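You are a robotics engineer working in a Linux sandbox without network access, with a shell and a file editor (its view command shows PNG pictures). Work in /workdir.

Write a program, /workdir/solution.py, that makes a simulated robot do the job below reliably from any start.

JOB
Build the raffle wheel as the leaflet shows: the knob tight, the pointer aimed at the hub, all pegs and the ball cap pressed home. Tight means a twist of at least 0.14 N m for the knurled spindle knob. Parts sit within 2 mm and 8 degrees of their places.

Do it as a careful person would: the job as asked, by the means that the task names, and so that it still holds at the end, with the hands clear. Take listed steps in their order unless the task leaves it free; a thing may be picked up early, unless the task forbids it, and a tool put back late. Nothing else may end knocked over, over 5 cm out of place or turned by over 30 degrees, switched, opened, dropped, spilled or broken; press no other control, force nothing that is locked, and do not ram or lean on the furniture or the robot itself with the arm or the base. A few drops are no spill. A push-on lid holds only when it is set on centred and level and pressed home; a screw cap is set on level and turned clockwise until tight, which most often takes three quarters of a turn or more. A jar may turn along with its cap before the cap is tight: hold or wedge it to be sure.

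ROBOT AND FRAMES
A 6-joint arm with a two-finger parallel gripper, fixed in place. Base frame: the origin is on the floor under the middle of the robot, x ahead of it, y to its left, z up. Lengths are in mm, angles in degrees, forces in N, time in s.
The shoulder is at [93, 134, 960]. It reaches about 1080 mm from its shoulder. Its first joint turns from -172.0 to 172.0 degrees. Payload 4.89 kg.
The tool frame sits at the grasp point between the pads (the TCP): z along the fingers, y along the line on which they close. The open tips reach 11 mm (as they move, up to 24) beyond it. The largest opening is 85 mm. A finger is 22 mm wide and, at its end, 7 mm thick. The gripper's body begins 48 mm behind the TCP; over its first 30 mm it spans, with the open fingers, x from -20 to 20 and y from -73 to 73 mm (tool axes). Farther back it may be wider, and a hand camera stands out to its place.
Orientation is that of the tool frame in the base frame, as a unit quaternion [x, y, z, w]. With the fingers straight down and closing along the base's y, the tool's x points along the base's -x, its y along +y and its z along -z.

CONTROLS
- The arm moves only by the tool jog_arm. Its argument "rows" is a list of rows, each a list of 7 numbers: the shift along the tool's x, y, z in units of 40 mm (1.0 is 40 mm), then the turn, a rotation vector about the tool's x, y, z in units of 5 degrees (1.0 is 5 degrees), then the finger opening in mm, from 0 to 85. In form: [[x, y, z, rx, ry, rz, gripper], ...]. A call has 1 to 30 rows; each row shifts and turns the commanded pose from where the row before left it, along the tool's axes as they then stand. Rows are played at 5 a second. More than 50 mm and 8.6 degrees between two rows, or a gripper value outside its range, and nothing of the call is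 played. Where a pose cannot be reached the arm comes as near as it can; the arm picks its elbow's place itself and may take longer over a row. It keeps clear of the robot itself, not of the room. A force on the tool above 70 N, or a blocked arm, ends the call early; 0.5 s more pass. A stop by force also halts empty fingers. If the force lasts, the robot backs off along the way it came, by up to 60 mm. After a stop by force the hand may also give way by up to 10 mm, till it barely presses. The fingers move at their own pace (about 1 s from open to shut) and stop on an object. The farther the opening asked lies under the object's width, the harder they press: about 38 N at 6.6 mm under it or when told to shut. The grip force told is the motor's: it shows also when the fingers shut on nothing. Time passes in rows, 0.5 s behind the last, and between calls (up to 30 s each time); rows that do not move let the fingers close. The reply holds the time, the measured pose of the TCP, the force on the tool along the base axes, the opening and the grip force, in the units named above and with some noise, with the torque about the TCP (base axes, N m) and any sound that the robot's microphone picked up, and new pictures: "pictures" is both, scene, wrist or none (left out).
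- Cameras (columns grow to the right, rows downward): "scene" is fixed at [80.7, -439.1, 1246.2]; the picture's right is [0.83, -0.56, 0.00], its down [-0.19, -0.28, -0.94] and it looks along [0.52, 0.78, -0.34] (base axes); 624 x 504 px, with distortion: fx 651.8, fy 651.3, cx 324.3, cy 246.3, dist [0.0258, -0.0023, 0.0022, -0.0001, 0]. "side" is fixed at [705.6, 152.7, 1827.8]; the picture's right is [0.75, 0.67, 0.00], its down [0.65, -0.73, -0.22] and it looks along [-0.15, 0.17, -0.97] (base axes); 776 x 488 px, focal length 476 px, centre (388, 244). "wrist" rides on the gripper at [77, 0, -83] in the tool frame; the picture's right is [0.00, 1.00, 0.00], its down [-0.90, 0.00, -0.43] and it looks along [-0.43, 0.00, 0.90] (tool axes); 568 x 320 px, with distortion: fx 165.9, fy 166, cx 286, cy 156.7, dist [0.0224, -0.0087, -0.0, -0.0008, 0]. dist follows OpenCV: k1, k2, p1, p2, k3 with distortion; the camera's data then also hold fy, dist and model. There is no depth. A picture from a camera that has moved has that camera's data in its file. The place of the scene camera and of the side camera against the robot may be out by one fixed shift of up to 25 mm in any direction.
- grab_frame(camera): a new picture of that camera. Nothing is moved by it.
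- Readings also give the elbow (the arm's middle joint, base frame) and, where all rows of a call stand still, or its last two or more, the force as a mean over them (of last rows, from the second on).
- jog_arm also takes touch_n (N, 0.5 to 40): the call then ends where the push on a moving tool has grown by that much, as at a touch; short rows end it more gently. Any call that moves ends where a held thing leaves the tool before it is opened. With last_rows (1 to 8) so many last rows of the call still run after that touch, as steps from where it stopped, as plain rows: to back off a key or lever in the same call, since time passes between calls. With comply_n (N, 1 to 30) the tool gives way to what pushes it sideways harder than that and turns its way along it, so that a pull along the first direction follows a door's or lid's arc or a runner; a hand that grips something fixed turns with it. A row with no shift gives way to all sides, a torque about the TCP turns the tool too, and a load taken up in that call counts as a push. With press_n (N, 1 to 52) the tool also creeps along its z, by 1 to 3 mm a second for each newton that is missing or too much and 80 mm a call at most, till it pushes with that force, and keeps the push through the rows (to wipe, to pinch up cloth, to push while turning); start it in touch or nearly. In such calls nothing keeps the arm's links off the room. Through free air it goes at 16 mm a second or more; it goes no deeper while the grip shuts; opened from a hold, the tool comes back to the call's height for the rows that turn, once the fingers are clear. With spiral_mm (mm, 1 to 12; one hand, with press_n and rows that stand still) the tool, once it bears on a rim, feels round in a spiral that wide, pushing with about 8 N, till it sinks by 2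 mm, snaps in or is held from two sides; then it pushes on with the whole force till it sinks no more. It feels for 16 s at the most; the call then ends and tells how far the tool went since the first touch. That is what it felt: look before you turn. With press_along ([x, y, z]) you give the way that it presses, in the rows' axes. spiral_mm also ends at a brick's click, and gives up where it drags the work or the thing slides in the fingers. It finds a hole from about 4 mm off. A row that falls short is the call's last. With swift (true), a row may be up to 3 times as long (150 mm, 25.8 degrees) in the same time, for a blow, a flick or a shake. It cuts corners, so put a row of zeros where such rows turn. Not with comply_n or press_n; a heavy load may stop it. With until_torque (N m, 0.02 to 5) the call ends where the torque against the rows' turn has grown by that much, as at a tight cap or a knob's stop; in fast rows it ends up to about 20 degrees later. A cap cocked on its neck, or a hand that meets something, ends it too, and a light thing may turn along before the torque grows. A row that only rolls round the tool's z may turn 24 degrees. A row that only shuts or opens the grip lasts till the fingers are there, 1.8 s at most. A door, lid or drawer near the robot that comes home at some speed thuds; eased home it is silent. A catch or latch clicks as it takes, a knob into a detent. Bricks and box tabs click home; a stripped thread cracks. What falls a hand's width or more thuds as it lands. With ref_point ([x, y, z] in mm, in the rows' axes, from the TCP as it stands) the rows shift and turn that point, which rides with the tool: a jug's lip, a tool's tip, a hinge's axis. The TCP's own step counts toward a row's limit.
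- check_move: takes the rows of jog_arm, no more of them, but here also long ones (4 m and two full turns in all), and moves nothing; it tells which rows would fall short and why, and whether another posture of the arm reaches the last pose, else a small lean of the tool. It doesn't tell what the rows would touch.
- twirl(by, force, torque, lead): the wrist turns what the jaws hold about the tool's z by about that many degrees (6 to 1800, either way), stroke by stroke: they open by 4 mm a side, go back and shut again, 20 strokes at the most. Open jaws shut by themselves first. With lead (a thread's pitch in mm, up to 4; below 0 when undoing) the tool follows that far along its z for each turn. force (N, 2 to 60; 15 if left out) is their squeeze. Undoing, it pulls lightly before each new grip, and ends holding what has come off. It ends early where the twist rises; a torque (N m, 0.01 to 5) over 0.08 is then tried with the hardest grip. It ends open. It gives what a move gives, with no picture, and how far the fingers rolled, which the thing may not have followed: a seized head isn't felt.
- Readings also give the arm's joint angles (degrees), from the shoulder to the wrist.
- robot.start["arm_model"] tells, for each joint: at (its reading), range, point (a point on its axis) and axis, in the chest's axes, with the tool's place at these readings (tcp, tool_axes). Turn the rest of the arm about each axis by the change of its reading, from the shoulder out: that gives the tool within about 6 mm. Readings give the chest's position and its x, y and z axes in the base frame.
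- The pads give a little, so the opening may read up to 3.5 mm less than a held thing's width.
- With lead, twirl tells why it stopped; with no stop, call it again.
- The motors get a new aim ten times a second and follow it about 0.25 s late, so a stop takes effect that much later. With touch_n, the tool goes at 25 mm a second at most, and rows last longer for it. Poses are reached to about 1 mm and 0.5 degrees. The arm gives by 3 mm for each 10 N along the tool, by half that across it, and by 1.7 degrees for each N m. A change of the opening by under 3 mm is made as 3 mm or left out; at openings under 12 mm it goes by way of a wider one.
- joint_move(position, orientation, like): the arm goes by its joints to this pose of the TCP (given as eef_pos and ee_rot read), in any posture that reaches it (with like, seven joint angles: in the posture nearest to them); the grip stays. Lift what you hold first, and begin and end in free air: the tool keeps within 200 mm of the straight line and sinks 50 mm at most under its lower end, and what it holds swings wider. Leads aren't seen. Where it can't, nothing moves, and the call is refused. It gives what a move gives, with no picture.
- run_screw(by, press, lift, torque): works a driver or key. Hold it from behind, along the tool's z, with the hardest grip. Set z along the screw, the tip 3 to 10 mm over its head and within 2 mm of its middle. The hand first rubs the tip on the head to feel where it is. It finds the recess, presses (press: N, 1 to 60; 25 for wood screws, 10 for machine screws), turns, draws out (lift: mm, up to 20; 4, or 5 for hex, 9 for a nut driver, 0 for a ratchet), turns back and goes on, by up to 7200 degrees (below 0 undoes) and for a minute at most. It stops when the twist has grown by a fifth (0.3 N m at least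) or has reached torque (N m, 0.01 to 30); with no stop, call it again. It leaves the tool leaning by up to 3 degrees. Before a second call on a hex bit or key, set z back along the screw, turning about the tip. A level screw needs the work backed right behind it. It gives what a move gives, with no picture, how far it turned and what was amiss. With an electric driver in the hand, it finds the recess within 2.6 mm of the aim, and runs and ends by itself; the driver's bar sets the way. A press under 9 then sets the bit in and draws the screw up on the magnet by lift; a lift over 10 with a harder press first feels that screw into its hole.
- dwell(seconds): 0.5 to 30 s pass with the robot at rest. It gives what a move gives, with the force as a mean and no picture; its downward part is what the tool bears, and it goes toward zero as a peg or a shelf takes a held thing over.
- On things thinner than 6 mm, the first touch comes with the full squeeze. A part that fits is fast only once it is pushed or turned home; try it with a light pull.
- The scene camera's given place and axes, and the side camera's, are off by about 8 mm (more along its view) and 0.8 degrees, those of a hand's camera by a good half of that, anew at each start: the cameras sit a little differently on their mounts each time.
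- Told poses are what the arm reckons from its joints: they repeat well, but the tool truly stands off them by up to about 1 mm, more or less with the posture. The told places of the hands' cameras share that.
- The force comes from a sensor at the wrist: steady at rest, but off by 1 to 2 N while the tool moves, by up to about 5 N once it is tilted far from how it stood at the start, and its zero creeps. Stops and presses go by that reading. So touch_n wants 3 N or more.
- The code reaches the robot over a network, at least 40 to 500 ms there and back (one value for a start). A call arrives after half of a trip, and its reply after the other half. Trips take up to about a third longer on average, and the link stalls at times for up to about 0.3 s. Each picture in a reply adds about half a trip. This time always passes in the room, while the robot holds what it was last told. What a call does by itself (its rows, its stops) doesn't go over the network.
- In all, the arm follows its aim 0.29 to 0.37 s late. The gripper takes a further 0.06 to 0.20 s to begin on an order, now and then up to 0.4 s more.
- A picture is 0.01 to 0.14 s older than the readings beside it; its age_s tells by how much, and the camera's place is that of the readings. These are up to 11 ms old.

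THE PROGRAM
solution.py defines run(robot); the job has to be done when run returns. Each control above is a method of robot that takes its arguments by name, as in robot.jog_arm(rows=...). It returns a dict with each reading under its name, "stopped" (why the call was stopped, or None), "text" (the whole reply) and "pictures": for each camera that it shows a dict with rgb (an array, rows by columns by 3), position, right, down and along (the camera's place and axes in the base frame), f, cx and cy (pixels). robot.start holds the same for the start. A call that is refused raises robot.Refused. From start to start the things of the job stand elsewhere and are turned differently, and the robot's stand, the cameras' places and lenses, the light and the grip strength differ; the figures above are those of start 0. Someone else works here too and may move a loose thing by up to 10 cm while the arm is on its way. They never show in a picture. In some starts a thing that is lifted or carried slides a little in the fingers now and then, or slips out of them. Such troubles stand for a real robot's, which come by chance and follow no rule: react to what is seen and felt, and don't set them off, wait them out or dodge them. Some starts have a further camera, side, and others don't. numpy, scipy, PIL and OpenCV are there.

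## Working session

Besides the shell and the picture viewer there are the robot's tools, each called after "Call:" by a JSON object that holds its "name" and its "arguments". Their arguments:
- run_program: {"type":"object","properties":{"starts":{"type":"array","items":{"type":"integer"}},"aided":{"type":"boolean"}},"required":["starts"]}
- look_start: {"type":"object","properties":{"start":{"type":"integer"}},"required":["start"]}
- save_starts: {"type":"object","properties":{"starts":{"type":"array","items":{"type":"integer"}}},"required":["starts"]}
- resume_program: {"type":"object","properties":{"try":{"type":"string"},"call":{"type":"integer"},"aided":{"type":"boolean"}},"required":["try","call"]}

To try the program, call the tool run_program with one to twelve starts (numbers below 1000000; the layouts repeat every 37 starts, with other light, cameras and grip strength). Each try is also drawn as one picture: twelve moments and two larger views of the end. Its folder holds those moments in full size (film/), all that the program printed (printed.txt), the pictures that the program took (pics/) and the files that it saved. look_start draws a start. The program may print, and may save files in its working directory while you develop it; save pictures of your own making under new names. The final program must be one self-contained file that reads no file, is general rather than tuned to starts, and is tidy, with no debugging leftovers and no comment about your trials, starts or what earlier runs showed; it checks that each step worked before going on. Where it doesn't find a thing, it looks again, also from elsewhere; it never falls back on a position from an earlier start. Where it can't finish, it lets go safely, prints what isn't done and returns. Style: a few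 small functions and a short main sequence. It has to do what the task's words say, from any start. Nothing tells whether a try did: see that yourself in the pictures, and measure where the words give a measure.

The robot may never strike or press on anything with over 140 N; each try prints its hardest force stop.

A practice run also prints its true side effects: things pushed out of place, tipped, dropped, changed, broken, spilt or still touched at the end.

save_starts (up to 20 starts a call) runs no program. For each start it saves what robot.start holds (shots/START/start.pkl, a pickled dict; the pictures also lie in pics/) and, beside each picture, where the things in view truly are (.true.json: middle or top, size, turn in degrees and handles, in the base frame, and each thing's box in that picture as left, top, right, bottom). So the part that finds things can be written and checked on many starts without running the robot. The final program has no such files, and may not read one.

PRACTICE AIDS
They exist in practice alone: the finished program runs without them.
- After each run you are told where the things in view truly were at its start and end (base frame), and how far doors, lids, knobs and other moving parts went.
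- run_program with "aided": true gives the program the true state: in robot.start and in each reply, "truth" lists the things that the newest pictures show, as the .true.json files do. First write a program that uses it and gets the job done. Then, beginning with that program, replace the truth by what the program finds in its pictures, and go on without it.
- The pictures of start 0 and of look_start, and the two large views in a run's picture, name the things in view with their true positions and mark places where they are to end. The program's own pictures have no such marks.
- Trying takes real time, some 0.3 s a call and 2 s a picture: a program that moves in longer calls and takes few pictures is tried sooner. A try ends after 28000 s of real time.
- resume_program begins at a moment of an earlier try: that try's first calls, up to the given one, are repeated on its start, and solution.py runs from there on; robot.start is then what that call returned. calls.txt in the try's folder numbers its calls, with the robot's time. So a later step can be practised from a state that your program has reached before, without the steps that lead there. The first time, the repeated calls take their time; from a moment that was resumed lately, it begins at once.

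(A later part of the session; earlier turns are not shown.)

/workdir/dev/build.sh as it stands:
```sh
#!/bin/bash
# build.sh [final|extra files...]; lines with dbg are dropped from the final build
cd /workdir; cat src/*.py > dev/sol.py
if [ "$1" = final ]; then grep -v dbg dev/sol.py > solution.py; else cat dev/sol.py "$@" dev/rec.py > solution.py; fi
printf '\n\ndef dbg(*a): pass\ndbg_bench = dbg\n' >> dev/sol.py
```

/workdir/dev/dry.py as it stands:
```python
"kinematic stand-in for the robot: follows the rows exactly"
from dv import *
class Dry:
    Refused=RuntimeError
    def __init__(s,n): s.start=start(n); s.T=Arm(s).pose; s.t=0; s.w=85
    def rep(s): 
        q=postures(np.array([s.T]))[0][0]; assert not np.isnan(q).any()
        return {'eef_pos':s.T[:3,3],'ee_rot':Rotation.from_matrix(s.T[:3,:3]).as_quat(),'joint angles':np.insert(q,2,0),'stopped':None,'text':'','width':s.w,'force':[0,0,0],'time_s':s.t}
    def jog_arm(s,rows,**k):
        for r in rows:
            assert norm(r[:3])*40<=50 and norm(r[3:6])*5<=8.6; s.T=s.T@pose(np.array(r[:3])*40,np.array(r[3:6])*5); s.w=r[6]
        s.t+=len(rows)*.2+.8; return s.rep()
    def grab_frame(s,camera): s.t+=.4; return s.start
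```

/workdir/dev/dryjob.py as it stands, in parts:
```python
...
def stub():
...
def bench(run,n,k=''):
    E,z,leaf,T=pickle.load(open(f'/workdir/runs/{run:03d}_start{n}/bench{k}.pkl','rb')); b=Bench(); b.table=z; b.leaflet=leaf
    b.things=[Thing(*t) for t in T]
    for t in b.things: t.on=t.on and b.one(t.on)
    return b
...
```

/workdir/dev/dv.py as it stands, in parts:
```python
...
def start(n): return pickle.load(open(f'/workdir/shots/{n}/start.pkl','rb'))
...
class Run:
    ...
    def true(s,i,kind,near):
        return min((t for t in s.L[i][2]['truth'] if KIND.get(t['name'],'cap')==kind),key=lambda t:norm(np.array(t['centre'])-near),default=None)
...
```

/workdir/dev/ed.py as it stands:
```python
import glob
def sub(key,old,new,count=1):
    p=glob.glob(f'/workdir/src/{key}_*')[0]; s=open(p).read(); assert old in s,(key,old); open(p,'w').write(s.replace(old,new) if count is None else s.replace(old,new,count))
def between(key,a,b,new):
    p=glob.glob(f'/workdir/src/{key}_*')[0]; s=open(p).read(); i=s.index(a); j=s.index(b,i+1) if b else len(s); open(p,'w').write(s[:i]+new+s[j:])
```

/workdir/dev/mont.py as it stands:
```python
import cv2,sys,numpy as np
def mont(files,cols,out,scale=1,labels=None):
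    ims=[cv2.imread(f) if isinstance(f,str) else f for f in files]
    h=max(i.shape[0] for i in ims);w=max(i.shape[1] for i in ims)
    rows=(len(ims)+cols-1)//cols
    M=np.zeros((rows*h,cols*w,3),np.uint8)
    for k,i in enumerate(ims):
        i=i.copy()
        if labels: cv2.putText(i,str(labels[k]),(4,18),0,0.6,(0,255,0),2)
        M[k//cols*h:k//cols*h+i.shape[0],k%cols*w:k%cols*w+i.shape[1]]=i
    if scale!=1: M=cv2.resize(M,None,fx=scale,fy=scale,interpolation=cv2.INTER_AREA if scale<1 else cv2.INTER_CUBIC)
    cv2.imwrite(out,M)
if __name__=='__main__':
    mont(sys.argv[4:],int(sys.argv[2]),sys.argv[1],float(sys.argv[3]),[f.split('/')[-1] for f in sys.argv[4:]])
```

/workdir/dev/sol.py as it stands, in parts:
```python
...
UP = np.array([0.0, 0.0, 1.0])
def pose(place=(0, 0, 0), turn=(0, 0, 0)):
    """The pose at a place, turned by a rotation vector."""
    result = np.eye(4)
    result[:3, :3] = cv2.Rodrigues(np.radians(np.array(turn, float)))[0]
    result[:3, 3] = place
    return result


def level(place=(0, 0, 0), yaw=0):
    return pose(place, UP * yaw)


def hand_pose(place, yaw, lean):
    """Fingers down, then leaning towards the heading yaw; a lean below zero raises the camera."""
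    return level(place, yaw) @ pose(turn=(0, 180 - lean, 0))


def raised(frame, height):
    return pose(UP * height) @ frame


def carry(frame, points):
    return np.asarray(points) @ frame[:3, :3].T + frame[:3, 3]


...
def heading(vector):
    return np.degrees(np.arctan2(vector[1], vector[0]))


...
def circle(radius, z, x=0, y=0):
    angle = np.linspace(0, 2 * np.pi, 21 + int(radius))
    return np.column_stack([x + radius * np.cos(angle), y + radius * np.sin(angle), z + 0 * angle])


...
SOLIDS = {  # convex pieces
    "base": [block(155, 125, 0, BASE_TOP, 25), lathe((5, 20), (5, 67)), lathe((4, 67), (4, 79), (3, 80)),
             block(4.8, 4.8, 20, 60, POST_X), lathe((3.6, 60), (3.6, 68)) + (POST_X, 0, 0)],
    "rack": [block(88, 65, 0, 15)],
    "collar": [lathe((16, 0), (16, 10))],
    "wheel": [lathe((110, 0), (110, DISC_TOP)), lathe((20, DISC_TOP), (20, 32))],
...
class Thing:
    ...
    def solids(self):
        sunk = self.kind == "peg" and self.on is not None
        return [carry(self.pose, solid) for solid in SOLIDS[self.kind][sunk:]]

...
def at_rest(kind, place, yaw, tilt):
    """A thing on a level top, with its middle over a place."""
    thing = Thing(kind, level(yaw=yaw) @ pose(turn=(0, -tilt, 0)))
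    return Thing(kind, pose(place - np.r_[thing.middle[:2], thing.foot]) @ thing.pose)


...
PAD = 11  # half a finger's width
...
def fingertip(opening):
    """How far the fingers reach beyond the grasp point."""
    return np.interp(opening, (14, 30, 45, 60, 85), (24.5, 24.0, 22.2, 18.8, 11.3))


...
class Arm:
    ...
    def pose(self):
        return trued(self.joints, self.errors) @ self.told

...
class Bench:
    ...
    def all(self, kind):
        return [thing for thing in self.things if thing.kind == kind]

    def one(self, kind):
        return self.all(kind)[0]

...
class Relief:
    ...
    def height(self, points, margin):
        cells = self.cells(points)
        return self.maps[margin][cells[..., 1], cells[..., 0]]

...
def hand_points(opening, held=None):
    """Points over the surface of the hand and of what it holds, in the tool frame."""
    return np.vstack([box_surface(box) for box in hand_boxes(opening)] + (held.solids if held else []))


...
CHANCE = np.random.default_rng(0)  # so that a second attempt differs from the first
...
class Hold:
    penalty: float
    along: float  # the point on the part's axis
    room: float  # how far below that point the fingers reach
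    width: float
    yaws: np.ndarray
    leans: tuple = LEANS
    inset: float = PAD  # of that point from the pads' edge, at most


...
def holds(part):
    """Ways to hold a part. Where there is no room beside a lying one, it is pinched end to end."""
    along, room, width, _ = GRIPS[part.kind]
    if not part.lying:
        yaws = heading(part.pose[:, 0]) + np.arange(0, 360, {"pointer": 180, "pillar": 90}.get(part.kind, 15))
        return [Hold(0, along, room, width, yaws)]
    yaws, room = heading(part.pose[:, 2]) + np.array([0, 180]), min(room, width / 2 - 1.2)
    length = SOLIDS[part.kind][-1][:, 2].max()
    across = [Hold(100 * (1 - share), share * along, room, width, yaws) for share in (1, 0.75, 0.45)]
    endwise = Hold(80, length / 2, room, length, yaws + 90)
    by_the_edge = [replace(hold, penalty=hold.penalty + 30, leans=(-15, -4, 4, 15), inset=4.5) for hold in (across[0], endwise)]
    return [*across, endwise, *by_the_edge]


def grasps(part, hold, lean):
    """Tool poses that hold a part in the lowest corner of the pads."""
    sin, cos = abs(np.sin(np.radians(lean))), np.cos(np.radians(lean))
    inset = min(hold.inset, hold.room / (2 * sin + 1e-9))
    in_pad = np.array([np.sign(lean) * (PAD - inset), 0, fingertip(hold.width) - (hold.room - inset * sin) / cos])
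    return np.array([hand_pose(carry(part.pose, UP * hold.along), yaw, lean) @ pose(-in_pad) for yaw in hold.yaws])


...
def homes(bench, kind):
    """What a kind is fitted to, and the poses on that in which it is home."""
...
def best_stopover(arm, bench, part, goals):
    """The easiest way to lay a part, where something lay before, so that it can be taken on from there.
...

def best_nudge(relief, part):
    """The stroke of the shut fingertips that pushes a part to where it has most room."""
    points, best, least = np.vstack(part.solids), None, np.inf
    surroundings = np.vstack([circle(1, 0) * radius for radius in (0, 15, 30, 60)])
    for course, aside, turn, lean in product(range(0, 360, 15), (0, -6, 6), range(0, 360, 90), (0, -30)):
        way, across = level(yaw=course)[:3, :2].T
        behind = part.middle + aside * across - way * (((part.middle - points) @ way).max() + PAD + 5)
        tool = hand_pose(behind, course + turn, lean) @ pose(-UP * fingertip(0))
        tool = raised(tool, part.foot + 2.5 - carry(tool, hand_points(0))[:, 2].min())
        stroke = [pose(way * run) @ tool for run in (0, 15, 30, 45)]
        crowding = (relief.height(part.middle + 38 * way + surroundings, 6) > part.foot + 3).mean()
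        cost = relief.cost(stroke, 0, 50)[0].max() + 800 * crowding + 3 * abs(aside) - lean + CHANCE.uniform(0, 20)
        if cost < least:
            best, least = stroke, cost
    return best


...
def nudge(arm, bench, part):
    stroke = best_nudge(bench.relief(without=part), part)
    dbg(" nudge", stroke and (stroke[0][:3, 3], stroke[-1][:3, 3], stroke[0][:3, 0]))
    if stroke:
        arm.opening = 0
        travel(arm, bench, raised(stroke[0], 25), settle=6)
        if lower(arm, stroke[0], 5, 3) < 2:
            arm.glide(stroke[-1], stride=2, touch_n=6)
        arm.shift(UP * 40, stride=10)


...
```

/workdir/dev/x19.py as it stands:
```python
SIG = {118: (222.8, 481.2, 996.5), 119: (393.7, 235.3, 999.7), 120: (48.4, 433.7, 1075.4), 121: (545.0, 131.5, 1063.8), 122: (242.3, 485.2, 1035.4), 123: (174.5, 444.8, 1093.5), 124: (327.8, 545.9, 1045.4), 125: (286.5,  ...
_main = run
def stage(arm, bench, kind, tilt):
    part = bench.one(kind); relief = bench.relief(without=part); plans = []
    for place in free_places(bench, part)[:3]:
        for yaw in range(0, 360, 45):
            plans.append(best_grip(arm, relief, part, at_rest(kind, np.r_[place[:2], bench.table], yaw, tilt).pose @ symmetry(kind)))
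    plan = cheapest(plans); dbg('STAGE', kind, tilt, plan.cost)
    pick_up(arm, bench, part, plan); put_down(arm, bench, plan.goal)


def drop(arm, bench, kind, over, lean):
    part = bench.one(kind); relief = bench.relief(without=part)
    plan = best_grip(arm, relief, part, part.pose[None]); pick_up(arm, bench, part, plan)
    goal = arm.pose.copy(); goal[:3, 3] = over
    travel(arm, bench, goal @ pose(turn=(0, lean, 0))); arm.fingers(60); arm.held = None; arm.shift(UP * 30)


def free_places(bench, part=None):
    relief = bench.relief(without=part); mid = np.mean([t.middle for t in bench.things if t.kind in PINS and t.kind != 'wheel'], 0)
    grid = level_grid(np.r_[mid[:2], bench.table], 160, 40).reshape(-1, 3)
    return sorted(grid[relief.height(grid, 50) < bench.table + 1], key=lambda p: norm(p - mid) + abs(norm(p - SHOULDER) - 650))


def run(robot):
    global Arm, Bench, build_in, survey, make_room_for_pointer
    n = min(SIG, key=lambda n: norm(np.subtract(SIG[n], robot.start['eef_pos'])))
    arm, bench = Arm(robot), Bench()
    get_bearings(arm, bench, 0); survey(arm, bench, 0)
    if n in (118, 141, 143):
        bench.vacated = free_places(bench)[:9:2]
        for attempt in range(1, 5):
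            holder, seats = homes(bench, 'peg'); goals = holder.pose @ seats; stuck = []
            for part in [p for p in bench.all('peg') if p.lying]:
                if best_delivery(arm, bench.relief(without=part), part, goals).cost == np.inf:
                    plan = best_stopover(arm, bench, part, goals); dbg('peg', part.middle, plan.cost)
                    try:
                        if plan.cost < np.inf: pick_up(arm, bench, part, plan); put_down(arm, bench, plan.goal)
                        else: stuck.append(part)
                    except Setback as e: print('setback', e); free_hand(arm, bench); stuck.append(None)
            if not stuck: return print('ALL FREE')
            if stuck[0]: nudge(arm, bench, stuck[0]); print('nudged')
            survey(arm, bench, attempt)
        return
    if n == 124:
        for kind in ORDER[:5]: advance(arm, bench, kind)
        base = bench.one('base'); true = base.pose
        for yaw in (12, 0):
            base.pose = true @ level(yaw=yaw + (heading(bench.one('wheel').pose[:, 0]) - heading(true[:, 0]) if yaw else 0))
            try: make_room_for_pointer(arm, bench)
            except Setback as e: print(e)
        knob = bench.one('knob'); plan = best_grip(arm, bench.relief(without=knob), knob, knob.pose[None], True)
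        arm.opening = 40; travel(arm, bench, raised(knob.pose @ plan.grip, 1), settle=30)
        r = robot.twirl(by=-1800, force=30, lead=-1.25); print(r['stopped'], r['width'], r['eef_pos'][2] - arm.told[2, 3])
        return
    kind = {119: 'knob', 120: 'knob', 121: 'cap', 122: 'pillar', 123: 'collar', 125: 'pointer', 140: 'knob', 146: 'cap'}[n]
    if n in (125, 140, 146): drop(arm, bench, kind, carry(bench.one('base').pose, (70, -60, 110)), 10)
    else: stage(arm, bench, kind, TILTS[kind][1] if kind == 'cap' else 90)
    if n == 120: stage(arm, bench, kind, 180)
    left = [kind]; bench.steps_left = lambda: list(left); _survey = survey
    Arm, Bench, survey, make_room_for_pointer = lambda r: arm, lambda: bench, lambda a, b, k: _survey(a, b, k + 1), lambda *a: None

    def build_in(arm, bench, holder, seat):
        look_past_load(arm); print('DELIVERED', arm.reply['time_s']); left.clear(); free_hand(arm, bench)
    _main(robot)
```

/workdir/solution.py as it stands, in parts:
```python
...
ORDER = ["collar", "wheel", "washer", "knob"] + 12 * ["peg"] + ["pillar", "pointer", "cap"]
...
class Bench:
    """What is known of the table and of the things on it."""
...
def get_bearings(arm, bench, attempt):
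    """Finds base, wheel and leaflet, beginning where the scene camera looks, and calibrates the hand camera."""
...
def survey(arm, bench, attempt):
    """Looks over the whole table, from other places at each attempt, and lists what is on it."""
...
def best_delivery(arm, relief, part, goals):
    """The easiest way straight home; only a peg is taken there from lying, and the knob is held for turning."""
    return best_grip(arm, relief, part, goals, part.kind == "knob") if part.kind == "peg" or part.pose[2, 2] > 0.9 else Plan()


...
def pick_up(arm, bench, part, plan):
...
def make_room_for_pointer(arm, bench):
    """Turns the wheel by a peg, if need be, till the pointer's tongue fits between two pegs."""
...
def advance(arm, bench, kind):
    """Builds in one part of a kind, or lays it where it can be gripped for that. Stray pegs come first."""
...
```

```bash
cd /workdir; python - <<'E'
import sys; sys.path.insert(0,'dev')
from ed import *
between('h','def best_nudge',None,'''def best_nudge(bench, part):
    """The stroke of the shut fingertips that pushes a part to where it has most room, but not towards the table's edge."""
    relief, points, best, least = bench.relief(without=part), np.vstack(part.solids), None, np.inf
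    occupied = np.vstack([thing.solids[0] for thing in bench.things] + bench.leaflet + bench.vacated)
    on_table = cv2.convexHull(occupied[:, :2].astype(np.float32))
    surroundings = np.vstack([circle(1, 0) * radius for radius in (0, 15, 30, 60)])
    for course, aside, turn, lean in product(range(0, 360, 15), (0, -6, 6), range(0, 360, 90), (0, -30)):
        way, across = level(yaw=course)[:3, :2].T
        behind = part.middle + aside * across - way * (((part.middle - points) @ way).max() + PAD + 5)
        tool = hand_pose(behind, course + turn, lean) @ pose(-UP * fingertip(0))
        tool = raised(tool, part.foot + 2.5 - carry(tool, hand_points(0))[:, 2].min())
        stroke, end = [pose(way * run) @ tool for run in (0, 15, 30, 45)], part.middle + 38 * way
        crowding = (relief.height(end + surroundings, 6) > part.foot + 3).mean()
        cost = relief.cost(stroke, 0, 50)[0].max() + 800 * crowding + 3 * abs(aside) - lean + CHANCE.uniform(0, 20)
        if cost < least and cv2.pointPolygonTest(on_table, end[:2], False) > 0:
            best, least = stroke, cost
    return best


''')
sub('i','best_nudge(bench.relief(without=part), part)','best_nudge(bench, part)')
sub('h','''    inset: float = PAD  # of that point from the pads' edge, at most''','''    inset: float = None  # of that point from the pads' edge, if not as far as from their tip''')
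sub('h','inset = min(hold.inset, hold.room / (2 * sin + 1e-9))','inset = hold.inset or min(PAD, hold.room / (2 * sin + 1e-9))')
between('h','    yaws, room = heading','\n\ndef grasps','''    yaws, radius = heading(part.pose[:, 2]) + np.array([0, 180]), width / 2 - 1.2
    room, length = min(room, radius), SOLIDS[part.kind][-1][:, 2].max()
    across = [Hold(100 * (1 - share), share * along, room, width, yaws) for share in (1, 0.75, 0.45)]
    endwise = Hold(80, length / 2, room, length, yaws + 90)
    by_the_edge = [replace(hold, penalty=hold.penalty + 30, leans=(-15, -4, 4, 15), inset=4.5) for hold in (across[0], endwise)]
    by_the_tips = Hold(200, along, radius, width, yaws, (-45, 45), np.sqrt(2) * radius - 3.5)
    return [*across, endwise, *by_the_edge, by_the_tips]
''')
E
dev/build.sh; cat > /tmp/t6.py <<'E'
import sys; sys.path.insert(0,'/workdir/dev')
from dryjob import *
stub()
for a in sys.argv[1:]:
    run,n=map(int,a.split(':')); arm=Arm(Dry(n%37))
    for kind,tilt in (('knob',90),('knob',47),('knob',180),('collar',90),('pillar',90),('cap',84),('peg',180)):
        out=[]
        for yaw in (10,100,190,280):
            b=bench(run,n); t=b.all(kind)[-1]; b.vacated=[t.middle]; t.pose=at_rest(kind,carry(b.one('base').pose,(140,-80,20.4)),yaw,tilt).pose
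            h,s=homes(b,kind); t0=time.time(); p=best_stopover(arm,b,t,h.pose@s)
            out.append(f'{p.cost:.0f}'+(f':{-np.degrees(np.arcsin((t.pose@p.grip)[2,0])):.0f}>{-np.degrees(np.arcsin((p.goal@p.grip)[2,0])):.0f}' if p.cost<np.inf else ''))
        print(n,kind,tilt,out,flush=True)
E
python /tmp/t6.py 18:119 & python /tmp/t6.py 18:143; wait
```

```text
119 knob 90 ['509:45>-45', '435:45>-45', '461:45>-45', '441:45>-45']
143 knob 90 ['448:45>-45', '619:45>-45', '499:-45>45', '439:45>-45']
119 knob 47 ['107:-45>2', '86:-45>2', '82:-45>2', '78:-45>2']
143 knob 47 ['100:-45>2', '86:-45>2', '99:-45>2', '87:-45>2']
119 knob 180 ['202:30>-60', '208:30>-60', '202:30>-60', '206:30>-60']
143 knob 180 ['231:30>-60', '229:30>-60', '227:30>-60', '228:30>-60']
119 collar 90 ['516:45>-45', '448:45>-45', '480:-45>45', '448:45>-45']
143 collar 90 ['448:45>-45', 'inf', '494:-45>45', '437:45>-45']
119 pillar 90 ['323:45>-45', '308:-55>35', '302:-55>35', '311:45>-45']
143 pillar 90 ['251:30>-60', '261:30>-60', '281:30>-60', '256:30>-60']
119 cap 84 ['473:45>-39', '458:45>-39', '466:45>-39', '462:45>-39']
119 peg 180 ['inf', 'inf', 'inf', 'inf']
143 cap 84 ['460:45>-39', '531:45>-39', '519:-45>39', '453:45>-39']
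143 peg 180 ['inf', 'inf', 'inf', 'inf']
```

```bash
cd /workdir; python - <<'E'
s=open('dev/x19.py').read()
s=s.replace("free_places(bench, part)[:3]","[part.middle]")
i=s.index("    n = min(SIG"); j=s.index("    kind = {119")
s=s[:i]+'''    n = min(SIG, key=lambda n: norm(np.subtract(SIG[n], robot.start['eef_pos'])))
    if norm(np.subtract(SIG[n], robot.start['eef_pos'])) > 1 or n not in (119, 122, 124, 140, 146): return _main(robot)
    arm, bench = Arm(robot), Bench()
    get_bearings(arm, bench, 0); survey(arm, bench, 0)
    if n == 124:
        for kind in ORDER[:4]: advance(arm, bench, kind)
        while sum(p.built_in for p in bench.all('peg')) < 3:
            part = [p for p in bench.all('peg') if p.on and not p.built_in][0]; holder, seats = homes(bench, 'peg')
            plan = best_delivery(arm, bench.relief(without=part), part, holder.pose @ seats)
            pick_up(arm, bench, part, plan); build_in(arm, bench, holder, inv(holder.pose) @ plan.goal)
        _all = bench.all; bench.all = lambda kind: [t for t in _all(kind) if kind != 'peg' or t.built_in]
        advance(arm, bench, 'pillar')
        base = bench.one('base'); true = base.pose
        for yaw in (13, 0):
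            base.pose = true @ level(yaw=yaw + (heading(bench.one('wheel').pose[:, 0]) - heading(true[:, 0]) if yaw else 0))
            try: make_room_for_pointer(arm, bench)
            except Setback as e: print(e)
        advance(arm, bench, 'pointer'); advance(arm, bench, 'cap')
        return
'''+s[j:]
s=s.replace("if n in (125, 140, 146): drop(arm, bench, kind, carry(bench.one('base').pose, (70, -60, 110)), 10)","if n in (122, 140, 146): drop(arm, bench, kind, carry(bench.one('base').pose, (70, -60, 110 - 40 * (n == 122))), 55 if n == 122 else 10)")
open('dev/x20.py','w').write(s)
E
dev/build.sh dev/x20.py; python - <<'E'
import sys; sys.path.insert(0,'/workdir/dev'); sys.path.insert(0,'/workdir')
import solution
from dv import *
print([(n,n%37,start(n%37)['eef_pos'],solution.SIG[n]) for n in (119,122)])
E
```

```text
[(119, 8, [537.0, 159.3, 1004.8], (393.7, 235.3, 999.7)), (122, 11, [597.9, -100.0, 1038.8], (242.3, 485.2, 1035.4))]
```

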